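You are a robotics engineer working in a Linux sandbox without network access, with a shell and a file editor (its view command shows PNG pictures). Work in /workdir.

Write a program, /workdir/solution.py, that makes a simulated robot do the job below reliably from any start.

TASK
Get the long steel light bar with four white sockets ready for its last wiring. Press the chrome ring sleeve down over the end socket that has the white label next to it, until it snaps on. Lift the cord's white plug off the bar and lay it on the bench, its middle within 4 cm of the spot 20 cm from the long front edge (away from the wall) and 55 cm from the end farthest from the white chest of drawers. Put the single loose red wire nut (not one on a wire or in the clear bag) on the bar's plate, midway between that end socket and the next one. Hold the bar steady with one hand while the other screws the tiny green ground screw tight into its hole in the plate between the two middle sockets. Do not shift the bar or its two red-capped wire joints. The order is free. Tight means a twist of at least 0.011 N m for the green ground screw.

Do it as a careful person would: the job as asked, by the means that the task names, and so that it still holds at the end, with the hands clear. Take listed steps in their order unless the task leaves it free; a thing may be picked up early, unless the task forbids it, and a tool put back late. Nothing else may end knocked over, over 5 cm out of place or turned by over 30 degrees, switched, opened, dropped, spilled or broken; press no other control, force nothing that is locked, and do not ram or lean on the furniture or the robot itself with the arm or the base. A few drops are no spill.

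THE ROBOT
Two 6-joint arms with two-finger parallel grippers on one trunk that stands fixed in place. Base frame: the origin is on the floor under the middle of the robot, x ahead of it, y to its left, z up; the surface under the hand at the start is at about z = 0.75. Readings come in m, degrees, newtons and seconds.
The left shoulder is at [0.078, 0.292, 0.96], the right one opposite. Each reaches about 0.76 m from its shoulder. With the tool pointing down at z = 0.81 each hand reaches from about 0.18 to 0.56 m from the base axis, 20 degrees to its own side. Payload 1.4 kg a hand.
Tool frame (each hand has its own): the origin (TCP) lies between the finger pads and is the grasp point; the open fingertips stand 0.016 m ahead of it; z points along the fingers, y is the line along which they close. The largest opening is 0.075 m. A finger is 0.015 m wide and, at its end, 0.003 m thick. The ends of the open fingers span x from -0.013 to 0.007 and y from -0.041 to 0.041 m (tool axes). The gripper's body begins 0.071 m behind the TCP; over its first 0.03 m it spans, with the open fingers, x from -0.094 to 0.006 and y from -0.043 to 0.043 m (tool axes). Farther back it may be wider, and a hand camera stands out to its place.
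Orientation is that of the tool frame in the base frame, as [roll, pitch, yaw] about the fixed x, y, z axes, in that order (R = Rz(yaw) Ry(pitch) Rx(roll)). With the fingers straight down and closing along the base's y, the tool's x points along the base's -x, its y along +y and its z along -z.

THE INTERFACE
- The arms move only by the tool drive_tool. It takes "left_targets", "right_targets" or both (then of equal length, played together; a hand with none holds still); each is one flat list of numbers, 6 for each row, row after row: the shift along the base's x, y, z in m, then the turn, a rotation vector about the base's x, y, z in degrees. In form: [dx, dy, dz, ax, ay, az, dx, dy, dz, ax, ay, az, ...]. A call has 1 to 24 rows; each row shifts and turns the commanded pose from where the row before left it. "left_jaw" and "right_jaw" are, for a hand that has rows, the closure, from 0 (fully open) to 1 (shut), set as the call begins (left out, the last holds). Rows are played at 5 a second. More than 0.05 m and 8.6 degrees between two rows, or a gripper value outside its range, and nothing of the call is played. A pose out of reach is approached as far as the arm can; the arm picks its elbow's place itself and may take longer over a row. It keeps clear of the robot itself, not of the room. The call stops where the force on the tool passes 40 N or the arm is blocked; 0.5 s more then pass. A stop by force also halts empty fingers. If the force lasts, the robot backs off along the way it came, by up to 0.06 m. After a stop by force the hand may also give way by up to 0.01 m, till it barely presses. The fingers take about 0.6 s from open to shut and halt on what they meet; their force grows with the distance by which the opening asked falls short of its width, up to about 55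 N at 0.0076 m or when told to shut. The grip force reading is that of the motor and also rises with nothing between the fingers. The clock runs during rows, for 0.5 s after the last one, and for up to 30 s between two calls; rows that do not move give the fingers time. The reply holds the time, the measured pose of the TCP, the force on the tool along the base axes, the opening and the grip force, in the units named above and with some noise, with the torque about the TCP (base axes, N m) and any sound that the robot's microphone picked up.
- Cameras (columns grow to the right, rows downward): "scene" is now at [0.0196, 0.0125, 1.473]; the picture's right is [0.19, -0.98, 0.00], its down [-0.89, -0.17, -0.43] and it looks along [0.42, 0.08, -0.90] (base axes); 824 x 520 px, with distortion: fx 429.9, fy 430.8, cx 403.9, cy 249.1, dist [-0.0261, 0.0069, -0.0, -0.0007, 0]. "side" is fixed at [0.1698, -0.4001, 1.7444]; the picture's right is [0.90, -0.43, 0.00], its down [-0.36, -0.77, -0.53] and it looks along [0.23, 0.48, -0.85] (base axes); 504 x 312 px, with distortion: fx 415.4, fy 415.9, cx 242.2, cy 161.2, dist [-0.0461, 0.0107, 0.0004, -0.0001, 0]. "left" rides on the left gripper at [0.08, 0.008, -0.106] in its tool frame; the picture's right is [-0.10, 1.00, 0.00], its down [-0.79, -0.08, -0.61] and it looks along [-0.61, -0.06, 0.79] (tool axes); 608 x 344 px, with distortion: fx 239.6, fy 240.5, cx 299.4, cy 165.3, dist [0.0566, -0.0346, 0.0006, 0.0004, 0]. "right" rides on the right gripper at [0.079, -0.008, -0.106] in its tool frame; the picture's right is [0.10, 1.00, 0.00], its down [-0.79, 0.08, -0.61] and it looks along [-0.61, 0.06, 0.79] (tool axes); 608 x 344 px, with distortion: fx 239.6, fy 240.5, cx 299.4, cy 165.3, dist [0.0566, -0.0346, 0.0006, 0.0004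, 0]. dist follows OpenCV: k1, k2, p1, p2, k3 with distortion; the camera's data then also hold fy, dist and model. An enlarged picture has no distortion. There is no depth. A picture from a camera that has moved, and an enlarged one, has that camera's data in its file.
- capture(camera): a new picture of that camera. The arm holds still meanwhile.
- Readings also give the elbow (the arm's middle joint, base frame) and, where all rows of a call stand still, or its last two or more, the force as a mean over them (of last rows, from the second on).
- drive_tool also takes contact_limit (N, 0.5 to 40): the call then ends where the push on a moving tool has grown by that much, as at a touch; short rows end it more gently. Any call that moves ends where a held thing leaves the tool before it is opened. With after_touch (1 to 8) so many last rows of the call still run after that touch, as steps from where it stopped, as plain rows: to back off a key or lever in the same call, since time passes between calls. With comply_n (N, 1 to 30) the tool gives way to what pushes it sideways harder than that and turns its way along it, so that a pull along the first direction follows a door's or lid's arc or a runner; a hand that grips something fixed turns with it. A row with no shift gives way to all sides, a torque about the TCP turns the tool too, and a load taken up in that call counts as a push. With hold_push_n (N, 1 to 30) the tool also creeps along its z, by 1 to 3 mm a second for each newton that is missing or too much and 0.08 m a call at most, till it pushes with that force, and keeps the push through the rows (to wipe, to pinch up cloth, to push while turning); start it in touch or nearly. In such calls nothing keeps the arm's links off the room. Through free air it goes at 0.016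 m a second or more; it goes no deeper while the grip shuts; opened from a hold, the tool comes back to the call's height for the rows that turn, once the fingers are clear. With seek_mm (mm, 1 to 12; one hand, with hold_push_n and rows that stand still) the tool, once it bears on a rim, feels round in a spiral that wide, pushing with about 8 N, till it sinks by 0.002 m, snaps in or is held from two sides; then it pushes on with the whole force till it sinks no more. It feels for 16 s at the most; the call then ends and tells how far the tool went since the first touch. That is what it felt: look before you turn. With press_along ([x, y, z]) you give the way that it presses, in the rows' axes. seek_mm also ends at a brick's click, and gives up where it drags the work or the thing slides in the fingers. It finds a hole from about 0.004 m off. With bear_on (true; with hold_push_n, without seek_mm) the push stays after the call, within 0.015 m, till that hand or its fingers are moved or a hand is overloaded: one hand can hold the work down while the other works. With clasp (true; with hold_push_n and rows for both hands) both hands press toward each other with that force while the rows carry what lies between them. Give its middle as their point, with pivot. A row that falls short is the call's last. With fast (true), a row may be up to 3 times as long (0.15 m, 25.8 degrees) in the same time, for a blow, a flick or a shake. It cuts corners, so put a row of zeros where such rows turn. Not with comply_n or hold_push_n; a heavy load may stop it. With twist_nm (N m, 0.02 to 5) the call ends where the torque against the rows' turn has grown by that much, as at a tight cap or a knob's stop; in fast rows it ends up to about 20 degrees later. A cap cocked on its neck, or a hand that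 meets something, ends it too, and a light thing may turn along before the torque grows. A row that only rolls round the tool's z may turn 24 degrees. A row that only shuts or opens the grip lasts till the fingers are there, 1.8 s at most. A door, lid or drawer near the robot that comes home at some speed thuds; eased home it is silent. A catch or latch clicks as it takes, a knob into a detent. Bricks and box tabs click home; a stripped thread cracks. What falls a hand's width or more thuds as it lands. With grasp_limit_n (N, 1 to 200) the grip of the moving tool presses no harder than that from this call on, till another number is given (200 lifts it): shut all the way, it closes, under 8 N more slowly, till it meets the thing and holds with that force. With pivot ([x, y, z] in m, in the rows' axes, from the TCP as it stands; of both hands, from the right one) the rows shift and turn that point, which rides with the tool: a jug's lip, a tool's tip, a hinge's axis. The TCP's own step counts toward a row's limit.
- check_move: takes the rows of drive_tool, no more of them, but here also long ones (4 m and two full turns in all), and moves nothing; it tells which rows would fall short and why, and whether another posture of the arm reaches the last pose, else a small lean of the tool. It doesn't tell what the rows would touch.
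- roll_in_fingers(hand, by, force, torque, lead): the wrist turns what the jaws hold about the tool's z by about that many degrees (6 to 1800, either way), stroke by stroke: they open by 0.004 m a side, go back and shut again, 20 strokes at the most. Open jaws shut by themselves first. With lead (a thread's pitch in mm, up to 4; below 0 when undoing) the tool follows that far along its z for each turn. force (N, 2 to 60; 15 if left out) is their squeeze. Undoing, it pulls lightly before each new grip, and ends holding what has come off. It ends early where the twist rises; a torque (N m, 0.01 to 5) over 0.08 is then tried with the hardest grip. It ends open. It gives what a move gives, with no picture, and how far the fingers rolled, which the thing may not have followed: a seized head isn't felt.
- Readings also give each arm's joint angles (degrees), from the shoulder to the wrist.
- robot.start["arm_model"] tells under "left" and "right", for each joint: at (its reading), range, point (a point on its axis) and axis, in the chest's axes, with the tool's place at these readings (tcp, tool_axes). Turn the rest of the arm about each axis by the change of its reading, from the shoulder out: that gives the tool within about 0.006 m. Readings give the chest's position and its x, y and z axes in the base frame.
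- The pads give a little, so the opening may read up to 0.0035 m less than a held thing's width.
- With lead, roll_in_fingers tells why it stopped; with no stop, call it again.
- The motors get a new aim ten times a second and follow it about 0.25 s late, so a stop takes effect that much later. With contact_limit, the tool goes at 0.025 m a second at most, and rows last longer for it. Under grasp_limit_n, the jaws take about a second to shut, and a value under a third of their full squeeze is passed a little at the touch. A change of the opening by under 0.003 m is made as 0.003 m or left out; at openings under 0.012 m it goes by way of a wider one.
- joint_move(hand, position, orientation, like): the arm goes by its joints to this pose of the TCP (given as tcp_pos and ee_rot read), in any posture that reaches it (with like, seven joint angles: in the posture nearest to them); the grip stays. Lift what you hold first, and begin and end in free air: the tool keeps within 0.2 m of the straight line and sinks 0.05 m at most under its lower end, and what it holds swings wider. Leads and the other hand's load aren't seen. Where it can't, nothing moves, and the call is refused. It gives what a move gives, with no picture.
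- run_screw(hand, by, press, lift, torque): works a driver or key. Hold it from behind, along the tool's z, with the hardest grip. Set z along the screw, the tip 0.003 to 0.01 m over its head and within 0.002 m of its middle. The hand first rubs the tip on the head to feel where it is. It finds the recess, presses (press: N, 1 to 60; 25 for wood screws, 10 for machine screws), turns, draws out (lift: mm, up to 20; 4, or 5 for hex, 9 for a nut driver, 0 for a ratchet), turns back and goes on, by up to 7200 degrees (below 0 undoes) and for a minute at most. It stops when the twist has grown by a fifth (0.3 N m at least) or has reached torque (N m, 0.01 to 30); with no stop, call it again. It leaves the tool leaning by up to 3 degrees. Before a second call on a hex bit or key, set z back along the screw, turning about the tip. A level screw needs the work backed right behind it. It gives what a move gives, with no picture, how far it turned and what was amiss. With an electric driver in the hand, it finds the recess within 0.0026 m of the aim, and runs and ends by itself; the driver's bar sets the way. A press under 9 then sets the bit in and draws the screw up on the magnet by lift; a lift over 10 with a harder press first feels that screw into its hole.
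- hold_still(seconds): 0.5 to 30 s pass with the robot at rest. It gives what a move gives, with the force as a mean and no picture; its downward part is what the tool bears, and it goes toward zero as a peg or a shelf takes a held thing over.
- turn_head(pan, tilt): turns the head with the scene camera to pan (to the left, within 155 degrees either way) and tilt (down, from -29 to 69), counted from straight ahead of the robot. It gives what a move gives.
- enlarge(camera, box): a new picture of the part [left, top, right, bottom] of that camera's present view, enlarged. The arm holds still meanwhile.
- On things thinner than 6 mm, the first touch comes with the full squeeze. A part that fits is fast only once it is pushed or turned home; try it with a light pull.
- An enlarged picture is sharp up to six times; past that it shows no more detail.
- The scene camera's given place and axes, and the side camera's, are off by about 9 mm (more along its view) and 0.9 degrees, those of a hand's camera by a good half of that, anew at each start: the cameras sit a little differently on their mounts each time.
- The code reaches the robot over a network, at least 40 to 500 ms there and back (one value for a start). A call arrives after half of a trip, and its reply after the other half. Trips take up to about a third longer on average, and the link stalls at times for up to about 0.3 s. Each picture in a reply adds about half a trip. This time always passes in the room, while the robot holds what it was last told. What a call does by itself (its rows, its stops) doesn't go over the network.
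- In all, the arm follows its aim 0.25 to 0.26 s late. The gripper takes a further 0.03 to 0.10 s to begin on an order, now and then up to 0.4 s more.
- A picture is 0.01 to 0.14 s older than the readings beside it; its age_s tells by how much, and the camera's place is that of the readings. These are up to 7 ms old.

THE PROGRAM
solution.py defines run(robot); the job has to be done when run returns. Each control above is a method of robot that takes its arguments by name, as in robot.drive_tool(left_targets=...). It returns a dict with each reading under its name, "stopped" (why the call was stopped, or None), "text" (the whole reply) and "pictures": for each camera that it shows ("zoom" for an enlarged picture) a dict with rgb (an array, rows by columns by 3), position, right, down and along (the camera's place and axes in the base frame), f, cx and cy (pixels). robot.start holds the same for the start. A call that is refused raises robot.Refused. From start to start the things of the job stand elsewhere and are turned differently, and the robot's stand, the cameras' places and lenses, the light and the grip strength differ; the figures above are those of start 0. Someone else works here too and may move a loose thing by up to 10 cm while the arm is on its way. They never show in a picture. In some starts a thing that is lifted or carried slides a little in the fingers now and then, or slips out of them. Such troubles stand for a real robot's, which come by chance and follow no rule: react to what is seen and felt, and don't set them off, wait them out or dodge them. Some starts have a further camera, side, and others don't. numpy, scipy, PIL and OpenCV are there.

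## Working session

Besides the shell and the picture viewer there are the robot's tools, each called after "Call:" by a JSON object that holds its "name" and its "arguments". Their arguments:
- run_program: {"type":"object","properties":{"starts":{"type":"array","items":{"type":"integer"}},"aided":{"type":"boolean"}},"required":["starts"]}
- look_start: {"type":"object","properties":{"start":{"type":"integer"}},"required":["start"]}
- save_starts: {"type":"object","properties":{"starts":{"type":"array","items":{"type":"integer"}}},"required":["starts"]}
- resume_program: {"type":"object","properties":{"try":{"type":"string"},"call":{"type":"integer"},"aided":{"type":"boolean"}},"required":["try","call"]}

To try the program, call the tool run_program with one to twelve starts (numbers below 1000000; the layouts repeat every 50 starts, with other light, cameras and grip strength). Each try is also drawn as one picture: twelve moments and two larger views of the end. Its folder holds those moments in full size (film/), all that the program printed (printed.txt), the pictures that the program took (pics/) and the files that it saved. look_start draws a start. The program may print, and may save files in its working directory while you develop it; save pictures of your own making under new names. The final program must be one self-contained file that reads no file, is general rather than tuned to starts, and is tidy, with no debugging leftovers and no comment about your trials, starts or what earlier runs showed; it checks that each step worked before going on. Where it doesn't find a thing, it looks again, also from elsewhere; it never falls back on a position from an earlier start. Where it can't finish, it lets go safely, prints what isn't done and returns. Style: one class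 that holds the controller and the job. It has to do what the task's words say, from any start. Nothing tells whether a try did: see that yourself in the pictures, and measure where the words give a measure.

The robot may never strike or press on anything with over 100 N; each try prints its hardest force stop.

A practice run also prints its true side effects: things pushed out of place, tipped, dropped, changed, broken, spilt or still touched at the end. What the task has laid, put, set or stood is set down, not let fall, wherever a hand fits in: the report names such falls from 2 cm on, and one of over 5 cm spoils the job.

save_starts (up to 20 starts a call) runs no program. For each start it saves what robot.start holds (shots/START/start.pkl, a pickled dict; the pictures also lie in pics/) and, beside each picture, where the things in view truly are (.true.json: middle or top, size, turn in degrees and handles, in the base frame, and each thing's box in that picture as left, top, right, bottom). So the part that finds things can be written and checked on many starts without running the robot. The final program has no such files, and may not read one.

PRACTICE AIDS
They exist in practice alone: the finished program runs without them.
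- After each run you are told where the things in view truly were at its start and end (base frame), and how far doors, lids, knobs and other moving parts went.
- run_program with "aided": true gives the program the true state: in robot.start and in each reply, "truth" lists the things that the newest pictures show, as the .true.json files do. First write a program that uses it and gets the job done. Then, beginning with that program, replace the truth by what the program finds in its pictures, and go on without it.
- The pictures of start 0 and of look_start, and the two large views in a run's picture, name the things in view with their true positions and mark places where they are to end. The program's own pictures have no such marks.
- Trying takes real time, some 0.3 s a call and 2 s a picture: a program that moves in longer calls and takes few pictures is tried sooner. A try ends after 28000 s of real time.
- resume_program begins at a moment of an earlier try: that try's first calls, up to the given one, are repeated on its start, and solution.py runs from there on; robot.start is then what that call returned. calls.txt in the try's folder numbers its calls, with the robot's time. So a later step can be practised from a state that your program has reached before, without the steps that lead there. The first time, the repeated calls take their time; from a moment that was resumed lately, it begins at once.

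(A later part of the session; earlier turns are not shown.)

```bash
cd /workdir; sed -n 1,520p job.py
```

```text
"""Gets the light bar ready for its last wiring: ground screw, chrome sleeve, plug and wire nut."""
from contextlib import suppress
from types import SimpleNamespace as Record

import cv2
import numpy as np
from scipy.spatial.transform import Rotation

MM = 0.001
UP = np.array([0.0, 0.0, 1.0])
STILL = np.zeros(6)

# The bench, and the plug's spot on it. The chest of drawers stands at its right end.
BENCH = 0.75
CLEAR = BENCH + 0.115
SPOT_FROM_FRONT = 0.20
SPOT_FROM_LEFT_END = 0.55

# The bar, in its own frame: x along it toward the label, z up from the bench.
SOCKETS = np.array([-217.5, -72.5, 72.5, 217.5]) * MM
SOCKET_TOP = 40.5 * MM
PLATE = 1.5 * MM
GROUND_HOLE = np.array([-24 * MM, -12.7 * MM, PLATE])
LABEL = np.array([179 * MM, -27.65 * MM, PLATE])
FLANGE = np.array([185 * MM, -52.2 * MM, PLATE])
NUT_SPOT = np.array([SOCKETS[2:].mean(), -3 * MM, PLATE])
SLEEVE_SEAT = np.array([SOCKETS[3], 0, 21 * MM])
PAST_THE_LEADS = -27 * MM
STROKE = (120, 58)  # The hand's yaws on the bar between which the fingers clear the socket and the leads.

# The small parts.
SCREW_HEIGHT = 6 * MM
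SCREW_GRIP = 4.6 * MM  # How far below its top the fingertips take it: past its washer, short of its tip.
SLEEVE_RADIUS = 25 * MM
SLEEVE_HEIGHT = 22 * MM
NUT_RADIUS = 7 * MM
NUT_HEIGHT = 24 * MM
PLUG_MIDDLE = 8.5 * MM

# The gripper, in the tool's frame.
TIP = 16 * MM
PAD_FRONT = 5.5 * MM
SCREW_LEAN = 25
PINCH = np.array([5.4, 0, 16.85]) * MM  # At that lean: on the screw's axis and level with the pads' low corners.
OPEN = 75 * MM
PAD_CORNERS = np.array([[PAD_FRONT, side * OPEN / 2, TIP] for side in (-1, 1)])
JOINTS = [0, 1, 3, 4, 5, 6]


class Failed(Exception):
    """A step can't be finished."""


class Slipped(Failed):
    """A thing isn't in the fingers where it should be."""


# ---------------------------------------------------------------- geometry

def rigid(place=(0, 0, 0), turn=np.eye(3)):
    pose = np.eye(4)
    pose[:3, :3], pose[:3, 3] = turn, place
    return pose


def spin(vector):
    return Rotation.from_rotvec(vector).as_matrix()


def about_z(degrees):
    return spin(np.radians(degrees) * UP)


def rotvec(turn):
    return Rotation.from_matrix(turn).as_rotvec()


def put(pose, points):
    return np.asarray(points, float) @ pose[:3, :3].T + pose[:3, 3]


def heading(vector):
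    return np.degrees(np.arctan2(vector[1], vector[0]))


def level(degrees):
    return about_z(degrees)[:, 0]


def wrap(degrees, period=360):
    return (degrees + period / 2) % period - period / 2


def size(vector):
    return float(np.linalg.norm(vector))


def motion(twist, pivot):
    """The rigid motion that turns about the pivot by twist[3:] and shifts by twist[:3]."""
    turn = spin(twist[3:])
    return rigid(pivot - turn @ pivot + twist[:3], turn)


def tool_at(tip, yaw, lean=0.0, toward=None):
    """The tool's pose with its fingertips at tip, its camera looking to yaw and its fingers leaning."""
    axis = np.cross(level(yaw if toward is None else toward), UP)
    turn = spin(np.radians(lean) * axis) @ about_z(yaw) @ np.diag([-1.0, 1.0, -1.0])
    return rigid(np.asarray(tip) - TIP * turn[:, 2], turn)


def tip_of(pose):
    return put(pose, TIP * UP)


def yaw_of(pose):
    return heading(-pose[:3, 0])


def forward(arm, angles):
    """The tool's pose at these joint angles, and how it shifts and turns with each of them."""
    pose, points, axes = np.eye(4), [], []
    for point, axis, angle in zip(arm.points, arm.axes, angles - arm.zero):
        points.append(put(pose, point))
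        axes.append(pose[:3, :3] @ axis)
        pose = pose @ motion(np.r_[0, 0, 0, angle * axis], point)
    pose = pose @ arm.home
    return pose, np.vstack([np.cross(axes, pose[:3, 3] - points).T, np.transpose(axes)])


def difference(goal, pose):
    return np.r_[goal[:3, 3] - pose[:3, 3], rotvec(goal[:3, :3] @ pose[:3, :3].T)]


def inverse(arm, goal, angles):
    """The joint angles that come nearest to the goal, and by how much they miss it."""
    scale = np.array([1, 1, 1, 0.3, 0.3, 0.3])
    for _ in range(40):
        pose, jacobian = forward(arm, angles)
        miss, jacobian = scale * difference(goal, pose), scale[:, None] * jacobian
        if size(miss) < 1e-6:
            break
        step = np.linalg.solve(jacobian.T @ jacobian + 1e-6 * np.eye(6), jacobian.T @ miss)
        angles = np.clip(angles + step * min(1, 0.3 / np.abs(step).max()), *arm.limits.T)
    return angles, size(miss)


# ---------------------------------------------------------------- pictures

def make_view(picture):
    """A picture without distortion, with its camera's pose (x right, y down, z ahead)."""
    rgb, f, cx, cy = picture["rgb"], picture["f"], picture["cx"], picture["cy"]
    if "dist" in picture:
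        lens = np.array([[f, 0, cx], [0, picture.get("fy", f), cy], [0, 0, 1]])
        ideal = np.array([[f, 0, cx], [0, f, cy], [0, 0, 1]])
        maps = cv2.initUndistortRectifyMap(lens, picture["dist"], None, ideal, rgb.shape[1::-1], cv2.CV_32FC1)
        rgb = cv2.remap(rgb, *maps, cv2.INTER_CUBIC, borderMode=cv2.BORDER_REPLICATE)
    axes = Rotation.from_matrix(np.transpose([picture[k] for k in ("right", "down", "along")])).as_matrix()
    return Record(rgb=rgb, f=f, centre=np.array([cx, cy]), pose=rigid(picture["position"], axes),
                  hidden=np.zeros(rgb.shape[:2], bool))


def project(view, points):
    local = (np.asarray(points) - view.pose[:3, 3]) @ view.pose[:3, :3]
    return view.centre + view.f * local[..., :2] / np.maximum(local[..., 2:], 1e-3)


def rays(view, pixels):
    flat = (np.asarray(pixels, float) - view.centre) / view.f
    return np.concatenate([flat, np.ones_like(flat[..., :1])], -1) @ view.pose[:3, :3].T


def on_level(view, pixels, z):
    ray = rays(view, pixels)
    return view.pose[:3, 3] + ray * (z - view.pose[2, 3]) / np.minimum(ray[..., 2:], -1e-3)


def sample(image, pixels, method=cv2.INTER_LINEAR):
    pixels = pixels.astype(np.float32)
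    return np.concatenate([cv2.remap(image, part, None, method)
                           for part in np.array_split(pixels, len(pixels) // 30000 + 1)])


def visible(view, pixels):
    inside = np.all((pixels > 2) & (pixels < np.array(view.hidden.shape[::-1]) - 3), -1)
    column, row = np.where(inside[..., None], pixels, 0).round().astype(int).T
    return inside & ~view.hidden[row, column].T


def gradients(view):
    """The slope of the picture's brightness, or of its tint (if it has one) where that is steeper."""
    def slope_of(image):
        return np.dstack([cv2.Sobel(image, cv2.CV_32F, 1, 0), cv2.Sobel(image, cv2.CV_32F, 0, 1)]) / 8

    slope = slope_of(cv2.GaussianBlur(np.sqrt(view.rgb.astype(np.float32).mean(2) + 4), (0, 0), 0.8))
    if hasattr(view, "tint"):
        tint = slope_of(view.tint)
        slope = np.where(np.linalg.norm(tint, axis=2, keepdims=True) > np.linalg.norm(slope, axis=2, keepdims=True),
                         tint, slope)
    slope[view.hidden] = 0
    return slope


def doubled(vectors, floor=0.0):
    """Directions with their angle doubled, so that opposite ones agree; short ones fade out."""
    x, y = vectors[..., 0], vectors[..., 1]
    return np.stack([x * x - y * y, 2 * x * y], -1) / (x * x + y * y + floor ** 2 + 1e-12)[..., None]


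# An outline is an array with a row for each edge point: its place, its tangent and its weight.

def circle(centre, radius, count, weight=1.0):
    angle = np.linspace(0, 2 * np.pi, count, endpoint=False) + 0.1
    out = np.c_[np.cos(angle), np.sin(angle), 0 * angle]
    return np.c_[centre + radius * out, np.cross(UP, out), np.full(count, weight)]


def polyline(corners, spacing, weight=1.0):
    rows = []
    for a, b in zip(np.array(corners[:-1], float), np.array(corners[1:], float)):
        count = max(1, round(size(b - a) / spacing))
        rows += [np.r_[a + (b - a) * (k + 0.5) / count, (b - a) / size(b - a), weight] for k in range(count)]
    return np.array(rows)


def placed(outline, pose):
    return np.c_[put(pose, outline[:, :3]), outline[:, 3:6] @ pose[:3, :3].T, outline[:, 6]]


def facing(outline, centre, eye):
    """Which points of a circle lie on the side that is turned to the eye."""
    return ((outline[:, :2] - centre[:2]) * (eye[:2] - outline[:, :2])).sum(1) > 0


def wall_lines(foot, radius, heights, eye, weight):
    """The two outermost lines of an upright cylinder, as seen from the eye."""
    half = np.degrees(np.arccos(min(1, radius / size((eye - foot)[:2]))))
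    return [polyline([foot + radius * level(heading(eye - foot) + side * half) + z * UP for z in heights], 5 * MM, weight)
            for side in (-1, 1)]


def bar_outline(pose, view):
    """The edges of the bar that the camera can see."""
    eye, parts = put(np.linalg.inv(pose), view.pose[:3, 3]), []
    for x in SOCKETS:
        top = np.array([x, 0, SOCKET_TOP])
        far, near = circle(top, 17 * MM, 28, 1.5), circle(top, 16.45 * MM, 28)
        parts += [far[~facing(far, top, eye)], near[facing(near, top, eye)], circle(top, 14.75 * MM, 28, 1.5)]
        parts += wall_lines(top * [1, 1, 0], 17.05 * MM, (8 * MM, 38 * MM), eye, 1.5)
    parts += [circle(GROUND_HOLE, 1.95 * MM, 10), circle([-2.3 * MM, 1.7 * MM, PLATE], 1.45 * MM, 8, 0.7)]
    label = [LABEL + [x * 25.4 * MM, y * 14.25 * MM, 0] for x, y in ((-1, -1), (1, -1), (1, 1), (-1, 1), (-1, -1))]
    parts.append(polyline(label, 5 * MM, 1.5))
    for side in (-1, 1):
        foot = 0 if side * eye[1] > 52 * MM else PLATE
        for y, z, weight in ((52.2 * MM, 8.3 * MM, 0.9), (52 * MM, foot, 0.4)):
            parts.append(polyline([(x * MM, side * y, z) for x in (-241, 241)], 8 * MM, weight))
        parts.append(polyline([(side * 241 * MM, y * MM, PLATE) for y in (-45, 45)], 6.5 * MM))
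        for x in (166, 169.7):
            parts.append(polyline([(side * x * MM, y * MM, PLATE) for y in (-8.5, 3.5)], 3 * MM))
    outline = np.vstack(parts)
    for x in SOCKETS:
        sight, socket = eye - outline[:, :3], [x, 0] - outline[:, :2]
        nearest = np.clip((socket * sight[:, :2]).sum(1) / (sight[:, :2] ** 2).sum(1),
                          0, np.maximum((SOCKET_TOP - outline[:, 2]) / sight[:, 2], 0))
        clear = np.linalg.norm(socket - nearest[:, None] * sight[:, :2], axis=1) > 16.5 * MM
        outline = outline[clear | (outline[:, 2] > SOCKET_TOP - MM)]
    return placed(outline, pose)


def screw_outline(pose, view):
    """The edges of the screw's hexagon head and washer; the pose is that of the middle of its top."""
    eye = put(np.linalg.inv(pose), view.pose[:3, 3])
    corners = [4.355 * MM * level(angle) for angle in range(30, 400, 60)]
    foot = polyline([corner - 2.46 * MM * UP for corner in corners], 0.6 * MM, 0.5)
    washer = np.vstack([circle(-depth * MM * UP, 4.45 * MM, 40, 0.7) for depth in (2.46, 3.18)])
    turned_to_eye = (np.cross(foot[:, 3:6], UP) * (eye - foot[:, :3])).sum(1) > 0.2 * size(eye)
    return placed(np.vstack([polyline(corners, 0.6 * MM), foot[turned_to_eye],
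                             washer[facing(washer, np.zeros(3), eye)]]), pose)


def sleeve_outline(pose, view):
    """The edges of the sleeve; the pose is that of the middle of its lower end."""
    eye, foot = put(np.linalg.inv(pose), view.pose[:3, 3]), np.zeros(3)
    outside, lip = circle(foot, SLEEVE_RADIUS, 60), circle(1.5 * MM * UP, SLEEVE_RADIUS - 2.2 * MM, 60, 0.5)
    rim = [circle(SLEEVE_HEIGHT * UP, SLEEVE_RADIUS - wall, 70, weight) for wall, weight in ((0.8 * MM, 1), (0, 0.7))]
    return placed(np.vstack([*rim, outside[facing(outside, foot, eye)], lip[~facing(lip, foot, eye)]]), pose)


def plug_outline(pose, view):
    """The edges of the plug as it lies flat; the pose is that of its middle, with x toward the prongs."""
    eye, lines = put(np.linalg.inv(pose), view.pose[:3, 3]) / MM, []
    for back, front, half, top in ((-7.8, 7, 10.3, 6.3), (7, 9, 11.4, 7.2), (-24, -8.5, 7.8, 4.8)):
        lines.append([(back, half, top), (front, half, top), (front, -half, top), (back, -half, top)])
    lines.append([(-24, -7.8, 4.8), (-24, 7.8, 4.8)])
    lines += [[(x, -8.5, 5.6), (x, 8.5, 5.6)] for x in (-18.5, -15.2, -11.9)]
    prongs = [[(13, y, z), (24.5, y, z)] for y in (-6.35, 6.35) for z in (-3.2, 3.2) if z > 0 or abs(eye[1]) > 25]
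    return placed(np.vstack([polyline(np.array(line) * MM, 1.5 * MM, 1 + (line in prongs))
                             for line in lines + prongs]), pose)


def nut_hull(pose, view):
    """The pixels round the wire nut; the pose is that of its middle, with z toward its closed end."""
    rims = [circle(z * NUT_HEIGHT / 2 * UP, radius, 16)[:, :3] for z, radius in ((-1, NUT_RADIUS), (1, 4.6 * MM))]
    return cv2.convexHull(project(view, put(pose, np.vstack(rims))).astype(np.float32))[:, 0]


def seen_edges(view, outline):
    """Where the outline's points lie in the picture, their normals there and their pixels per metre."""
    pixels = project(view, outline[:, :3])
    along = project(view, outline[:, :3] + 1e-4 * outline[:, 3:6]) - pixels
    length = np.linalg.norm(along, axis=1) + 1e-9
    return pixels, along[:, ::-1] * [-1, 1] / length[:, None], length * 1e4


def moved_pixels(view, points, twists, pivot):
    """The points' pixels after each of these motions."""
    turns = (view.pose[:3, :3].T @ spin(twists[:, 3:])).astype(np.float32)
    origins = ((pivot + twists[:, :3] - view.pose[:3, 3]) @ view.pose[:3, :3]).astype(np.float32)
    local = (points - pivot).astype(np.float32) @ turns.transpose(0, 2, 1) + origins[:, None]
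    return view.centre.astype(np.float32) + np.float32(view.f) * local[..., :2] / np.maximum(local[..., 2:], 1e-3)


def search(view, slope, outline, pivot, spread, count, random):
    """Anneals a swarm of guesses, in units of the spread, toward the best match of edge directions."""
    pixels, normals, scale = seen_edges(view, outline)
    near = np.flatnonzero(np.all((pixels > -40) & (pixels < np.array(slope.shape[1::-1]) + 40), 1))
    guesses = random.normal(size=(count, spread.shape[1]))
    guesses[0] = 0
    if len(near) < 8:
        return guesses[0]
    wanted = doubled(normals) * (outline[:, 6] * np.sqrt(scale / np.median(scale[near])))[:, None]
    directions, jitter = doubled(slope, 0.15), 0.35 * (6000 / max(count, 6000)) ** 0.3
    for blur, keep, children in ((4, 400, 10), (3, 200, 12), (2.2, 120, 16), (1.6, 60, 24), (1.1, 30, 30),
                                 (0.8, 10, 60), (0.6, 1, 0)):
        used = random.permutation(near)[:max(120, 2000000 // len(guesses))]
        field = cv2.GaussianBlur(directions, (0, 0), blur)
        score = np.concatenate([
            np.einsum("npk,pk->n", sample(field, moved_pixels(view, outline[used, :3], part @ spread.T, pivot)),
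                      wanted[used].astype(np.float32))
            for part in np.array_split(guesses, len(guesses) // 4000 + 1)])
        best = guesses[np.argsort(0.004 * (guesses ** 2).sum(1) - score / max(score.max(), 1e-6))[:keep]]
        young = np.repeat(best, children, 0)
        apart = best[random.integers(keep, size=len(young))] - best[random.integers(keep, size=len(young))]
        young += (0.25 * apart * random.random((len(young), 1))
                  + jitter * random.normal(size=young.shape) * random.random((len(young), 1)))
        guesses, jitter = np.vstack([best, young]), jitter * 0.6
    return guesses[0]


def nearest_edges(view, slope, outline, reach):
    """The picture's edge next to each point of the outline, sought along its normal."""
    pixels, normals, _ = seen_edges(view, outline)
    steps = np.arange(-reach, reach + 0.01, 0.25)
    probes = sample(slope, pixels[:, None] + normals[:, None] * steps[:, None], cv2.INTER_CUBIC)
    across = np.abs((probes * normals[:, None]).sum(2))
    along = np.abs((probes * (normals[:, None, ::-1] * [1, -1])).sum(2))
    peak = (across > 2 * along) & (across > 0.05)
    peak[:, 1:-1] &= (across[:, 1:-1] >= across[:, :-2]) & (across[:, 1:-1] > across[:, 2:])
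    peak[:, [0, -1]] = False
    strength = peak * np.sqrt(across) * np.exp(-0.5 * (steps / (0.7 * reach)) ** 2)
    shown = visible(view, pixels)
    return pixels + normals * steps[strength.argmax(1), None], normals, shown & peak.any(1), shown


def fit(view, outline, pivot, spread, random, count=6000, slack=1.0):
    """Moves the outline onto the picture's edges. The spread's columns are the twists it may make.

    Gives the motion, its information matrix, the count of points that match and their share of those in view.
    """
    slope = gradients(view)
    guess = search(view, slope, outline, pivot, spread, count, random) if count else np.zeros(spread.shape[1])
    information, matched, shown = np.zeros((6, 6)), 0, np.zeros(1)
    for reach in (3, 2, 1.5, 1.5):
        edges, normals, found, shown = nearest_edges(
            view, slope, placed(outline, motion(spread @ guess, pivot)), reach * slack)
        if found.sum() < 6:
            break
        for _ in range(3):
            twists = spread @ guess + np.vstack([np.zeros(6), 1e-3 * np.eye(6)])
            gaps = ((moved_pixels(view, outline[found, :3], twists, pivot) - edges[found]) * normals[found]).sum(2)
            jacobian, gap = (gaps[1:] - gaps[0]).T / 1e-3, gaps[0]
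            weight = outline[found, 6] / (1 + (gap / (0.5 * slack)) ** 2) / (0.7 * slack) ** 2
            information = jacobian.T @ (jacobian * weight[:, None])
            guess = guess - np.linalg.solve(spread.T @ information @ spread + np.eye(len(guess)),
                                            spread.T @ jacobian.T @ (weight * gap) + guess)
        matched = int((np.abs(gap) < 0.7 * slack).sum())
    return Record(twist=spread @ guess, motion=motion(spread @ guess, pivot), information=information,
                  matched=matched, share=matched / max(1, shown.sum()))


def level_grid(middle, reach, step, z):
    """Points on a level plane; rows run along y and columns along x."""
    x, y = np.meshgrid(*(np.arange(m - r, m + r, step) for m, r in zip(middle, reach)))
    return np.dstack([x, y, np.full_like(x, z)])


def ring_response(view, grid, radii):
    """How well level circles of these radii round each grid point follow the picture's edges."""
    step = grid[0, 1, 0] - grid[0, 0, 0]
    pixels = project(view, grid)
    flat = Record(rgb=sample(view.rgb, pixels, cv2.INTER_CUBIC), hidden=~visible(view, pixels))
    directions = doubled(gradients(flat), 0.15)
    half = int(max(radii) / step) + 3
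    offsets = np.dstack(np.meshgrid(*[np.arange(-half, half + 1.0)] * 2))
    band = sum(np.exp(-0.5 * (np.linalg.norm(offsets, axis=2) - radius / step) ** 2) for radius in radii)
    kernel = (doubled(offsets) * (band / band.sum())[..., None]).astype(np.float32)
    return sum(cv2.filter2D(directions[..., k], -1, kernel[..., k]) for k in range(2))


def find_bar(view, random):
    """The bar's pose from four rings in a row; its label and holes tell which way round it lies."""
    step = 2 * MM
    grid = level_grid((0.5, 0), (0.4, 0.7), step, BENCH + SOCKET_TOP)
    rings = cv2.dilate(np.clip(ring_response(view, grid, [16 * MM]), 0, 0.5), np.ones((3, 3)))
    guesses = []
    for yaw in np.arange(0, 180, 1.0):
        total = sum(cv2.warpAffine(rings, np.c_[np.eye(2), -x / step * level(yaw)[:2]], rings.shape[::-1])
                    for x in SOCKETS)
        guesses.append((total.max(), yaw, grid[np.unravel_index(total.argmax(), total.shape)]))
    guesses.sort(key=lambda guess: -guess[0])
    best, tried = None, []
    for _, yaw, middle in guesses:
        if any(abs(wrap(yaw - other, 180)) < 6 and size(middle - place) < 0.03 for other, place in tried):
            continue
        tried.append((yaw, middle))
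        poses = [rigid(middle - SOCKET_TOP * UP, about_z(yaw + way)) for way in (0, 180)]
        result = best_fit(view, bar_outline, poses, np.diag([4, 4, 8, 15, 15, 15]) * MM, random, 2000, 1)
        if best is None or result.matched > best.matched:
            best = result
        if len(tried) == 3:
            break
    return best


def blobs(mask):
    """The connected parts of a mask, the largest first, each as an array of its pixels."""
    count, labels = cv2.connectedComponents(mask.astype(np.uint8))
    areas = np.bincount(labels.ravel())
    order = sorted(range(1, count), key=lambda k: -areas[k])[:40]
    return [np.argwhere(labels == k)[:, ::-1].astype(float) for k in order]


def tint(view, colour):
    """How far each pixel leans to red, yellow or green, beyond the picture's own cast."""
    r, g, b = np.moveaxis(cv2.GaussianBlur(view.rgb.astype(np.float32), (0, 0), 0.7 + view.f / 2000), 2, 0)
    more, less = {"red": (r, g), "yellow": (g, b), "green": (g, r)}[colour]
    lead = (more - less) / (more + less + 10)
    return (lead - np.median(lead)) * ~view.hidden


def flattened(view, image, grid):
    """The image as it falls on a level grid; zero where the camera doesn't see."""
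    pixels = project(view, grid)
    return sample(image, pixels) * visible(view, pixels)


def peaks(score, count, apart):
    """The indices of the highest points of a map that lie some way apart."""
    tops = np.argwhere(score >= cv2.dilate(score, np.ones((2 * apart + 1,) * 2)))
    return [tuple(top) for top in tops[np.argsort(-score[tuple(tops.T)])[:count]]]


def best_fit(view, outline_of, poses, spread, random, count, slack):
    """Fits a thing's outline from each of these poses and gives the fit that matches most."""
    best = None
    for pose in poses:
        result = fit(view, outline_of(pose, view), pose[:3, 3], spread, random, count, slack)
        if best is None or result.matched > best.matched:
            best, best.pose = result, result.motion @ pose
    return best


def find_sleeve(view, near, reach, random):
    """The sleeve's pose on the bench, or None."""
    grid = level_grid(near, (reach + 0.04,) * 2, 1.5 * MM, BENCH + SLEEVE_HEIGHT)
    rings = ring_response(view, grid, [SLEEVE_RADIUS - 0.4 * MM])
    poses = [rigid(grid[top] - SLEEVE_HEIGHT * UP) for top in peaks(rings, 3, 10)]
    best = best_fit(view, sleeve_outline, poses, np.diag([2, 2, 2, 10, 10, 0]) * MM, random, 2000, 1.5)
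    return best.pose if best.matched > 70 and best.share > 0.44 else None


def find_plug(view, near, reach, random):
    """The pose of the plug, found by its two brass prongs, or None."""
    yellow = tint(view, "yellow")
    grid = level_grid(near, (reach + 0.03,) * 2, MM, BENCH + PLUG_MIDDLE + 1.5 * MM)
    flat = flattened(view, np.clip(yellow, -0.02, 0.15), grid).astype(np.float32)
    offsets, yaws, scores = np.dstack(np.meshgrid(*[np.arange(-26.0, 27)] * 2)), np.arange(0, 360, 10), []
    for yaw in yaws:
        x, y = np.moveaxis(offsets @ about_z(yaw)[:2, :2], 2, 0)
        strips = [np.exp(-((y - at) / 1.5) ** 2) * (abs(x - 18) < 7) for at in (-6.35, 6.35, 0)]
        one, other, gap, body = (cv2.filter2D(flat, -1, strip / strip.sum())
                                 for strip in strips + [(abs(x + 2) < 8) & (abs(y) < 9)])
        scores.append(np.minimum(one, other) - 0.5 * gap - 0.5 * abs(body))
    scores = np.array(scores)
    poses = []
    for top in peaks(scores.max(0), 3, 8):
        yaw, middle = yaws[scores[(slice(None), *top)].argmax()], grid[top] - 1.5 * MM * UP
        poses += [rigid(middle, about_z(yaw)), rigid(middle + 35 * MM * level(yaw), about_z(yaw + 180))]
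    view.tint = 10 * yellow
    best = best_fit(view, plug_outline, poses, np.diag([3, 3, 1, 40, 40, 130]) * MM, random, 3000, 1.5)
    del view.tint
    return best.pose if scores.max() > 0.015 and best.matched > 45 and best.share > 0.4 else None


def find_cord(view, bar, along):
    """The point where the white cord passes this place along the bar, in front of the sockets, or None."""
    x, y = np.meshgrid(np.arange(-12, 13) * MM, np.arange(-55, -8, 0.5) * MM)
    bright, best = np.log(view.rgb.astype(np.float32).mean(2) + 4), (0.08, None)
    for slope in np.arange(-0.4, 0.41, 0.05):
        pixels = project(view, put(bar, np.dstack([along + x, y + slope * x, np.full_like(x, 4.5 * MM)])))
        across = np.median(sample(bright, pixels), axis=1)
        ridge = np.minimum(across[7:-15], across[15:-7]) - np.maximum(across[:-22], across[22:])
        ridge = np.convolve(ridge, np.ones(3) / 3, "same") * visible(view, pixels)[11:-11].all(1)
        if ridge.max() > best[0]:
            best = ridge.max(), put(bar, [along, y[11 + ridge.argmax(), 0], PLATE])
    return best[1]


def strongest_line(score, grid, headings):
    """The level line along which a map's score adds up highest: its normal, its offset and that sum."""
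    lines = []
```

```bash
cd /workdir; sed -n 520,990p job.py
```

```text
    lines = []
    for normal in map(level, headings):
        offsets = (grid @ normal).ravel()
        sums = np.convolve(np.bincount(((offsets - offsets.min()) / (3 * MM)).astype(int), score.ravel()), [1, 2, 1], "same")
        lines.append((normal, offsets.min() + (sums.argmax() + 0.5) * 3 * MM, sums.max() / 4))
    return max(lines, key=lambda line: line[2])


def find_spot(views):
    """The plug's spot, from the white band along the bench's front and from its left end, or None."""
    def brighter(grid, *shifts):
        """By how much the views show each grid point brighter than all its neighbours at these shifts."""
        total = 0
        for view in views:
            grey = view.rgb.astype(np.float32).mean(2) + 4
            here, *beside = (flattened(view, grey, grid + shift) for shift in (0, *shifts))
            lead = np.log(np.maximum(here, 1) / np.maximum(np.max(beside, 0), 1))
            total = total + np.clip(lead - 0.1, 0, 0.4) * np.all(beside, 0)
        return total

    grid, ahead, left = level_grid((0.15, 0), (0.15, 1.2), 3 * MM, BENCH), level(0), level(90)
    inward, front, band = strongest_line(brighter(grid, 16 * MM * ahead, -16 * MM * ahead), grid, np.arange(-8, 8, 0.2))
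    grid = level_grid((front + 0.5, 0.75), (0.22, 0.25), 3 * MM, BENCH)
    leftward, end, step = strongest_line(brighter(grid - 4 * MM * left, 8 * MM * left), grid, [heading(inward) + 90])
    if band < 20 or step < 12:
        return None
    return (front - 6 * MM + SPOT_FROM_FRONT) * inward + (end - SPOT_FROM_LEFT_END) * leftward + BENCH * UP


def find_nuts(view):
    """The poses of the red things that have a wire nut's size and shape, upright or lying, the likeliest first."""
    red, found = tint(view, "red"), []
    for patch in blobs(red > 0.2):
        left, top = np.maximum(patch.min(0).astype(int) - 20, 0)
        mask = np.zeros((np.ptp(patch, axis=0).astype(int) + 41)[::-1], np.uint8)
        cv2.fillConvexPoly(mask, cv2.convexHull((patch - [left, top]).astype(np.int32)), 1)
        aim = np.argwhere(mask).mean(0)[::-1] + [left, top]
        lying = [about_z(yaw) @ spin([0, np.radians(95), 0]) for yaw in range(0, 360, 15)]
        options = []
        for turn, z in [(np.eye(3), NUT_HEIGHT / 2)] + [(turn, NUT_RADIUS - MM) for turn in lying]:
            pose = rigid(on_level(view, aim, BENCH + z), turn)
            moments = cv2.moments(nut_hull(pose, view))
            shift = aim - np.array([moments["m10"], moments["m01"]]) / max(moments["m00"], 1e-6)
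            pose = rigid(on_level(view, aim + shift, BENCH + z), turn)
            model = cv2.fillConvexPoly(0 * mask, (16 * (nut_hull(pose, view) - [left, top])).astype(np.int32), 1, 8, 4)
            options.append(Record(pose=pose, upright=z > NUT_RADIUS, share=(model & mask).sum() / (model | mask).sum()))
        found.append(max(options, key=lambda option: option.share + 0.04 * option.upright))
    return sorted((nut for nut in found if nut.share > 0.5), key=lambda nut: -nut.share)


def find_screw(view, near, reach, _):
    """The rough pose of the top of the green screw, from the greenest speck of its size, or None."""
    green, best = tint(view, "green"), (0, None)
    blue = view.rgb[..., 2] > 1.15 * view.rgb[..., 1]
    for patch in blobs((green > 0.08) & ~blue):
        place = on_level(view, patch.mean(0), BENCH + 4.5 * MM)
        across = np.sqrt(len(patch)) * size(place - view.pose[:3, 3]) / view.f
        strength = sample(green, patch[None]).max()
        if 3 * MM < across < 13 * MM and size((place - near)[:2]) < reach and strength > best[0]:
            best = strength, rigid(place + 1.5 * MM * UP)
    return best[1]


def fit_screw(view, guess, random):
    """The top of the screw, leaning like the guess and about as far off, from a close picture, or None."""
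    green = tint(view, "green")
    marks = np.argwhere((green > max(0.03, 0.3 * np.percentile(green, 99.5))) & ~view.hidden)[:, ::-1]
    if len(marks) < 30:
        return None
    view.tint = 30 * green
    ray = rays(view, np.median(marks, 0))
    ray /= size(ray)
    top = view.pose[:3, 3] + ray * size(guess[:3, 3] - view.pose[:3, 3]) + 0.5 * MM * guess[:3, 2]
    spread = np.diag([0.8 * MM, 0.8 * MM, 0.8 * MM, 0.015, 0.015, 0.2])
    spread[:3, :3] += 1.5 * MM * np.outer(ray, ray)
    poses = [rigid(top, guess[:3, :3] @ about_z(yaw)) for yaw in (0, 20, 40)]
    best = best_fit(view, screw_outline, poses, spread, random, 4000, 1.3)
    return best.pose[:3, 3] if best.share > 0.48 and best.matched > 22 else None


def pad_corner(view, guess, inward):
    """The pixel of a dark fingertip's inner corner in front of a plain, bright ground, or None."""
    grey = cv2.resize(view.rgb.astype(np.float32).mean(2), None, fx=3, fy=3, interpolation=cv2.INTER_CUBIC)
    column, row = np.meshgrid(np.arange(grey.shape[1]), np.arange(grey.shape[0]))
    window = (np.abs(column - 3 * guess[0]) < 0.33 * view.f) & (np.abs(row - 3 * guess[1]) < 0.33 * view.f)
    dark, bright = np.percentile(grey[window], [1, 60])
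    _, labels = cv2.connectedComponents(((grey < (dark + bright) / 2) & window).astype(np.uint8))
    foot = labels[row[window].max()]
    if bright < dark + 40 or not foot.any():
        return None
    finger = labels == np.bincount(foot[foot > 0]).argmax()
    corner = np.argmax(np.where(finger, 0.8 * inward * column - row, -np.inf))
    x, y = column.flat[corner], row.flat[corner]
    ground = (np.hypot(column - x, row - y) < 0.09 * view.f) & (row < y - 0.02 * view.f)
    if not ground.any() or grey[ground].min() < dark + 0.7 * (bright - dark):
        return None
    return (np.array([x, y]) + 0.5) / 3 - 0.5


def gripper_hulls(width):
    """Corner points of the two fingers and of the gripper's body."""
    finger = np.array([(6, 0, 16), (-8, 0, 16), (6, 4, 16), (-8, 4, 16), (-39, 0, -21), (-59, 0, -47),
                       (6, 9, -15), (6, 18, -32), (6, 24, -64), (6, 0, -64), (-59, 24, -64)]) * MM
    body = np.array([(x, y, z) for x in (-94, 6) for y in (-43, 43) for z in (-68, -80)]) * MM
    return [(finger + [0, width / 2, 0]) * [1, side, 1] for side in (-1, 1)] + [body]


class Job:
    def __init__(self, robot):
        self.robot = robot
        self.now = dict(robot.start)
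        self.random = np.random.default_rng(0)
        self.left, self.right = self.model_arm("left"), self.model_arm("right")
        self.bar = self.overview = self.head = self.gaze = self.spot = None
        self.other_nuts = []
        self.plate_error, self.threaded = 0.0, False
        self.name_things()

    def name_things(self):
        """The loose things, each with the hand that takes it, its finder and its last known pose."""
        self.plug = Record(name="plug", arm=self.left, find=find_plug, zoom=2, pose=None)
        self.screw = Record(name="ground screw", arm=self.left, find=find_screw, zoom=2.5, pose=None)
        self.sleeve = Record(name="sleeve", arm=self.right, find=find_sleeve, zoom=2, pose=None)
        self.nut = Record(name="wire nut", arm=self.right, find=self.find_nut, zoom=2, pose=None)

    # ------------------------------------------------------------ the arms

    def model_arm(self, name):
        """An arm's kinematics and camera mount. Its errors are six joint offsets and a shift."""
        model = self.now["arm_model"][name]
        chest = rigid(self.now["chest position"], np.transpose(self.now["chest axes"]))
        axes = np.array(model["axis"])[JOINTS] @ chest[:3, :3].T
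        home = chest @ rigid(model["tcp"], np.transpose(model["tool_axes"]))
        home[:3, :3] = Rotation.from_matrix(home[:3, :3]).as_matrix()
        whole = make_view(self.now["pictures"][name])
        lens = np.linalg.inv(home) @ whole.pose
        zero = np.radians(model["at"])[JOINTS]
        return Record(name=name, points=put(chest, model["point"])[JOINTS], zero=zero, home=home,
                      axes=axes / np.linalg.norm(axes, axis=1, keepdims=True),
                      limits=np.radians(model["range"])[JOINTS], lens=lens, mount=lens, reading=home,
                      errors=np.zeros(9), seen_at=zero, whole=whole, holds=0.0, calibrated=False,
                      doubt=np.diag(np.r_[np.radians([1.2, 0.8, 0.8, 0.8, 0.8, 3.5]), [0.012, 0.012, 0.008]] ** 2))

    def call(self, control, **arguments):
        reply = getattr(self.robot, control)(**arguments)
        self.now.update(reply)
        for arm in (self.left, self.right):
            if arm.name + "_tcp_pos" in reply:
                turn = Rotation.from_euler("xyz", reply[arm.name + "_ee_rot"], degrees=True).as_matrix()
                arm.reading = rigid(reply[arm.name + "_tcp_pos"], turn)
        return reply

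    def read(self, arm, what):
        return np.array(self.now[f"{arm.name}_{what}"])

    def angles(self, arm):
        """The joint angles as they truly stand."""
        return inverse(arm, arm.reading, np.radians(self.read(arm, "joint angles"))[JOINTS])[0] + arm.errors[:6]

    def pose(self, arm):
        """The tool's true pose."""
        return rigid(arm.errors[6:]) @ forward(arm, self.angles(arm))[0]

    def tip(self, arm):
        return tip_of(self.pose(arm))

    def solve(self, arm, goal):
        """The true joint angles for a true pose, and by how much they miss it."""
        goal = rigid(-arm.errors[6:]) @ goal
        bearing = heading(goal[:3, 3] - arm.points[0])
        roll, sense = np.clip(wrap(heading(-goal[:3, 0]) - bearing), -110, 110), arm.axes[0, 2]
        return inverse(arm, goal, np.radians([sense * bearing, 45, 90, 45, 90, -sense * roll]))

    def reachable(self, arm, goal):
        """Whether the pose is in reach with the elbow well bent; a straight arm reads its friction as a large force."""
        angles, miss = self.solve(arm, goal)
        read = angles - arm.errors[:6]
        room = np.degrees(np.minimum(read - arm.limits[:, 0], arm.limits[:, 1] - read))
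        return miss < 1e-4 and room.min() > 2 and np.degrees(read[2]) > 35

    def as_read(self, arm, goal):
        """What the readings say when the tool truly stands at the goal."""
        angles, _ = self.solve(arm, goal)
        return (forward(arm, angles - arm.errors[:6])[0] @ np.linalg.inv(forward(arm, angles)[0])
                @ rigid(-arm.errors[6:]) @ goal)

    def in_reach(self, arm, pose, height=0.0, least=0):
        """The pose raised by a height and leant about its fingertips, away from the shoulder, till it is in reach."""
        pose = rigid(height * UP) @ pose
        axis = np.cross(level(self.bearing(arm, tip_of(pose))), UP)
        for lean in np.radians(np.arange(least, 45)):
            goal = motion(np.r_[0, 0, 0, lean * axis], tip_of(pose)) @ pose
            if self.reachable(arm, goal):
                return goal
        raise Failed(f"the {arm.name} hand can't reach {np.round(tip_of(pose), 2)}")

    def least_lean(self, arm, places):
        """The least lean toward the camera's side with which all these fingertip places and yaws are in reach."""
        for lean in range(40):
            if all(self.reachable(arm, tool_at(tip, yaw, lean)) for tip, yaw in places):
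                return lean + 1
        raise Failed(f"the {arm.name} hand can't reach {np.round(places[0][0], 2)}")

    def bearing(self, arm, point):
        return heading(point - arm.points[0])

    def play(self, arm, rows, width=None, **options):
        """Plays rows of shifts and turns (m and radians), up to the first stop."""
        rows = np.reshape(rows, (-1, 6)) * [1, 1, 1, *[np.degrees(1)] * 3]
        if width is not None:
            options[arm.name + "_jaw"] = float(np.clip(1 - width / OPEN, 0, 1))
        for first in range(0, len(rows), 24):
            reply = self.call("drive_tool", **{arm.name + "_targets": rows[first:first + 24].ravel().tolist()}, **options)
            if reply["stopped"]:
                break
        if arm.holds and reply["stopped"]:
            self.call("hold_still", seconds=1)
        if self.read(arm, "width") < 0.55 * arm.holds:
            arm.holds = 0.0
            raise Slipped(f"the {arm.name} hand has lost its hold")
        return reply

    def move(self, arm, *goals, step=0.025, rest=1, **options):
        """Moves in straight lines through true poses."""
        rows, last = [], arm.reading
        for goal in goals:
            aim = self.as_read(arm, goal)
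            way = difference(aim, last)
            count = int(np.ceil(max(size(way[:3]) / step, size(way[3:]) / min(0.12, 6 * step), 1)))
            rows, last = rows + [way / count] * count, aim
        return self.play(arm, rows + [STILL] * rest, **options)

    def settle(self, arm, goal, aside=1.0 * MM, height=1.0 * MM, tries=14):
        """Creeps up on a pose against the joints' friction; tells whether the fingertips got there."""
        for left in range(tries, -1, -1):
            miss, turn = tip_of(goal) - self.tip(arm), difference(goal, self.pose(arm))[3:]
            turn = turn * (size(turn) > np.radians(1.5))
            if size(miss[:2]) < aside and abs(miss[2]) < height and not turn.any():
                return True
            count = int(np.clip(size(miss) / (2 * MM), 3, 10))
            if left and self.play(arm, [0.6 * np.r_[miss, turn] / count] * count + [STILL])["stopped"]:
                raise Failed(f"the {arm.name} hand is held up")
        return False

    def swing(self, arm, goal, **options):
        """Goes through free air by the joints, so that every pose on the way is in reach."""
        start, end = self.angles(arm), self.solve(arm, goal)[0]
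        count = int(np.abs(end - start).max() / np.radians(4)) + 1
        poses = [forward(arm, start + (end - start) * k / count - arm.errors[:6])[0] for k in range(count + 1)]
        rows = []
        for before, after in zip(poses, poses[1:]):
            way = difference(after, before)
            parts = int(max(size(way[:3]) / 0.04, size(way[3:]) / 0.14)) + 1
            rows += [way / parts] * parts
        return self.play(arm, rows + [STILL], **options)

    def overhead(self, arm, pose):
        """A pose near this one that clears all on the bench and keeps the wrist away from the lamp at its back."""
        tip = tip_of(pose)
        if self.bar is not None:
            tip = tip - max(0, self.on_bar(tip)[1] + 0.01) * level(self.bearing(arm, tip))
        least = np.clip(150 * (size((tip - arm.points[0])[:2]) - 0.36), 0, 22)
        return self.in_reach(arm, tool_at(tip, yaw_of(pose)), max(0, CLEAR - tip[2]), least)

    def rise(self, arm, by):
        """Steers the fingertips straight up, out of touch."""
        start = self.tip(arm)
        for _ in range(16):
            way = self.tip(arm) - start
            if way[2] > by:
                return
            self.play(arm, [np.r_[np.clip(-0.5 * way[:2], -2 * MM, 2 * MM), 4 * MM, 0, 0, 0] / 4] * 4 + [STILL])
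        raise Failed(f"the {arm.name} hand doesn't come free")

    def withdraw(self, arm, height=0.062):
        """Takes the fingertips up to about this height over the bench, drawing the wrist back on the way."""
        if self.tip(arm)[2] < BENCH + min(0.035, height - 0.012):
            self.rise(arm, 5 * MM)
        start = self.pose(arm)
        rise = BENCH + height - tip_of(start)[2]
        for _ in range(3):
            if self.tip(arm)[2] < BENCH + height - 0.008:
                self.move(arm, self.in_reach(arm, start, rise, 120 * rise), step=0.008)

    def travel(self, arm, goal, width=None):
        """Takes an empty hand up, across and down to the goal."""
        if size((tip_of(goal) - self.tip(arm))[:2]) > 0.02 or abs(wrap(yaw_of(goal) - yaw_of(self.pose(arm)))) > 15:
            self.withdraw(arm)
            if self.tip(arm)[2] < CLEAR - 0.015:
                self.swing(arm, self.overhead(arm, self.pose(arm)))
            if tip_of(goal)[2] < CLEAR - 0.015:
                self.swing(arm, self.overhead(arm, goal), width=width)
        self.swing(arm, goal, width=width)

    def park(self, arm, aside=0.44):
        """Takes a hand up and to its own side, out of the head's view of the work."""
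        tip = np.array([0.3, aside * np.sign(arm.points[0, 1]), BENCH + 0.2])
        if size(tip - self.tip(arm)) > 0.04:
            self.travel(arm, self.in_reach(arm, tool_at(tip, self.bearing(arm, tip))))

    def nudge(self, arm, height):
        """Shifts the hand's aim slowly up or down; the joints' friction swallows the first few millimetres."""
        count = int(np.clip(abs(height) / (0.7 * MM), 4, 10))
        self.play(arm, [np.r_[height / count * UP, 0, 0, 0]] * count + [STILL] * 2)

    def lower(self, arm, point, target, pace, tolerance):
        """Steers a point that rides with the tool slowly down to the target or to a touch; gives its miss then."""
        miss = put(self.pose(arm), point) - target
        slack, mark, sank = 12 * MM, miss[2], True
        for _ in range(50):
            if miss[2] < pace / 2 or slack < 0:
                break
            free = miss[2] > 2.5 * MM
            steer = np.clip(-0.5 * miss[:2], -2 * MM, 2 * MM) * (free or sank)
            down = np.clip(0.35 * miss[2], pace, 3 * MM) * (not free or size(miss[:2]) < tolerance + 0.15 * miss[2])
            if self.play(arm, [np.r_[steer, -down, 0, 0, 0] / 4] * 4 + [STILL])["stopped"]:
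                break
            before, miss = miss, put(self.pose(arm), point) - target
            sank, slack = miss[2] < before[2] - 0.2 * MM, slack - down
            if miss[2] < mark - 0.7 * MM:
                slack, mark = 7 * MM + pace, miss[2]
        return miss

    def touch_down(self, arm):
        """Lowers the hand till it rests on something; gives its pose at the touch."""
        for _ in range(8):
            before = self.pose(arm)
            self.nudge(arm, -5 * MM)
            if self.tip(arm)[2] > tip_of(before)[2] - 0.8 * MM:
                return before
        raise Failed(f"the {arm.name} hand finds nothing to rest on")

    def grip(self, arm, force, narrowest, widest):
        """Shuts the fingers on something of about the expected width."""
        self.play(arm, [STILL] * 7, 0, grasp_limit_n=force)
        width = float(self.read(arm, "width"))
        if not narrowest < width < widest:
            raise Slipped(f"the {arm.name} hand's grip has missed")
        arm.holds = width

    def release(self, arm, width):
        arm.holds = 0.0
        self.play(arm, [STILL] * 4, min(width, OPEN))

    def let_go(self, arm):
        """Sets down whatever the hand holds, opens it a little and draws it back."""
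        with suppress(Failed):
            if arm.holds and self.tip(arm)[2] > BENCH + 0.015:
                depth = self.tip(arm)[2] - BENCH - 3 * MM
                self.move(arm, rigid(-depth * UP) @ self.pose(arm), step=0.004, contact_limit=5)
        self.release(arm, float(self.read(arm, "width")) + (0.014 if arm.holds else 0.004))
        with suppress(Failed):
            self.withdraw(arm)

    # ------------------------------------------------------------ the cameras

    def look(self, arm, at=None, zoom=1.0):
        """A picture from a hand, enlarged round a point if one is given."""
        if at is None:
            view = make_view(self.call("capture", camera=arm.name)["pictures"][arm.name])
        else:
            whole = arm.whole
            whole.pose = self.pose(arm) @ arm.mount
            view = self.enlarged(arm.name, whole, at, zoom)
        view.pose = self.pose(arm) @ arm.mount
        hidden = np.zeros(view.hidden.shape, np.uint8)
        for hull in gripper_hulls(float(self.read(arm, "width"))):
            corners = cv2.convexHull(project(view, put(self.pose(arm), hull)).astype(np.int32))
            cv2.fillConvexPoly(hidden, corners, 1)
        view.hidden = cv2.dilate(hidden, np.ones((5, 5))) > 0
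        return view

    def enlarged(self, camera, whole, at, zoom):
        frame = np.array(whole.rgb.shape[1::-1])
        corner = np.clip(project(whole, at) - frame / zoom / 2, 0, frame - frame / zoom)
        box = np.r_[corner, corner + frame / zoom].round().astype(int).tolist()
        return make_view(self.call("enlarge", camera=camera, box=box)["pictures"]["zoom"])

    def plain_ground_poses(self, arm):
        """Poses over the bar from which the fingertips show against bright bench, the best first."""
        grey = self.overview.rgb.astype(np.float32).mean(2)
        patch = np.array([(x, y) for x in np.arange(-14, 15, 2) for y in np.arange(-14, 15, 2)])
        eye, poses = Record(**vars(arm.whole)), []
        for x in np.arange(-0.2, 0.21, 0.025):
            tip = put(self.bar, [x, 0, 0.11])
            bearing = self.bearing(arm, tip)
            for lean in (15, 25):
                for yaw in (bearing, bearing / 2, 0):
                    pose = tool_at(tip - 0.02 * level(bearing), yaw, lean, bearing)
                    eye.pose = pose @ arm.mount
                    ground = on_level(eye, project(eye, put(pose, PAD_CORNERS))[:, None] + patch, BENCH)
                    shade = sample(grey, project(self.overview, ground))
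                    if self.reachable(arm, pose):
                        poses.append((shade.min() / (shade.mean() + 20) - 0.002 * abs(bearing), pose))
        return [pose for _, pose in sorted(poses, key=lambda entry: -entry[0])]

    def calibrate(self, arm):
        """Finds where the camera truly sits from the open fingers' corners, and then where the hand is."""
        sights, tried = [None, None], []
        for pose in self.plain_ground_poses(arm):
            if any(size(difference(pose, other)[:3]) < 0.03 for other in tried) or len(tried) == 6:
                continue
            tried.append(pose)
            self.travel(arm, pose, OPEN)
            view = self.look(arm, put(self.pose(arm), PAD_CORNERS.mean(0)), 2.6)
            view.pose = arm.lens
            for k, guess in enumerate(project(view, PAD_CORNERS)):
                pixel = pad_corner(view, guess, 1 - 2 * k)
                if pixel is not None:
                    sights[k] = rays(view, pixel) / size(rays(view, pixel))
            if any(sight is None for sight in sights):
                continue
            normal = np.cross(*sights) / size(np.cross(*sights))
            turn = spin(np.cross(normal, normal * [1, 0, 1]))
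            across = [np.eye(3) - np.outer(turn @ sight, turn @ sight) for sight in sights]
            place = np.linalg.solve(sum(across), sum(a @ corner for a, corner in zip(across, PAD_CORNERS)))
            if abs(normal[1]) < 0.04 and size(place - arm.lens[:3, 3]) < 0.035:
                arm.mount = rigid(place, turn @ arm.lens[:3, :3])
                arm.calibrated = self.locate(arm).located
                if arm.calibrated:
                    return
        raise Failed(f"the {arm.name} hand's camera can't be calibrated")

    def locate(self, arm, view=None):
        """Learns the arm's errors from how the bar lies in the hand's picture; gives the picture."""
        view = view or self.look(arm)
        angles, pose = self.angles(arm), self.pose(arm)
        travel = np.abs(angles - arm.errors[:6] - arm.seen_at)
        drift = np.r_[np.radians(0.1) + 0.012 * travel, np.full(3, 0.3 * MM + 0.002 * travel[:4].max())]
        doubt = arm.doubt + np.diag(drift ** 2)
        jacobian = np.c_[forward(arm, angles)[1], np.eye(6, 3)]
        spread = np.linalg.cholesky(jacobian @ doubt @ jacobian.T)
        outline = bar_outline(self.bar, view)
        for wider, count in ((1, 40000 if size(spread[:3]) > 0.012 else 6000), (2, 60000)):
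            result = fit(view, outline, pose[:3, 3], wider * spread, self.random, count)
            if result.matched >= 50 and result.share > 0.42:
                break
        else:
            view.located = False
            return view
        truly = np.linalg.inv(result.motion) @ pose
        gain = doubt @ jacobian.T @ np.linalg.inv(jacobian @ doubt @ jacobian.T)
        for _ in range(3):
            arm.errors = arm.errors + gain @ difference(truly, self.pose(arm))
        arm.doubt = np.linalg.inv(np.linalg.inv(doubt) + 0.2 * jacobian.T @ result.information @ jacobian)
        arm.seen_at = self.angles(arm) - arm.errors[:6]
        view.pose, view.located = self.pose(arm) @ arm.mount, True
        return view

    def head_view(self, at, zoom):
        """A picture from the head as it looks at the work, enlarged round a point and set right by the bar."""
        view = self.enlarged("scene", self.head, at, zoom)
        view.pose = self.head.pose
        for wider in (1, 4) if self.bar is not None else ():
            spread = wider * np.diag([3, 3, 0, 0, 0, 8]) * MM
            best = best_fit(view, bar_outline, [self.bar], spread, self.random, 4000 * wider, 1)
            if best.matched > 100 and best.share > 0.5:
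                view.pose = np.linalg.inv(best.motion) @ view.pose
                break
        return view

    def turn_head(self, pan, tilt):
        self.call("turn_head", pan=pan, tilt=tilt)
        return make_view(self.call("capture", camera="scene")["pictures"]["scene"])

    # ------------------------------------------------------------ finding things

    def find_the_bar(self):
        """Finds the bar, which from then on is the frame for the head's camera and both hands."""
        for pan, tilt, aside in ((0, 62, 0.44), (0, 52, 0.5), (20, 58, 0.5), (-20, 58, 0.5)):
            for arm in (self.left, self.right):
```

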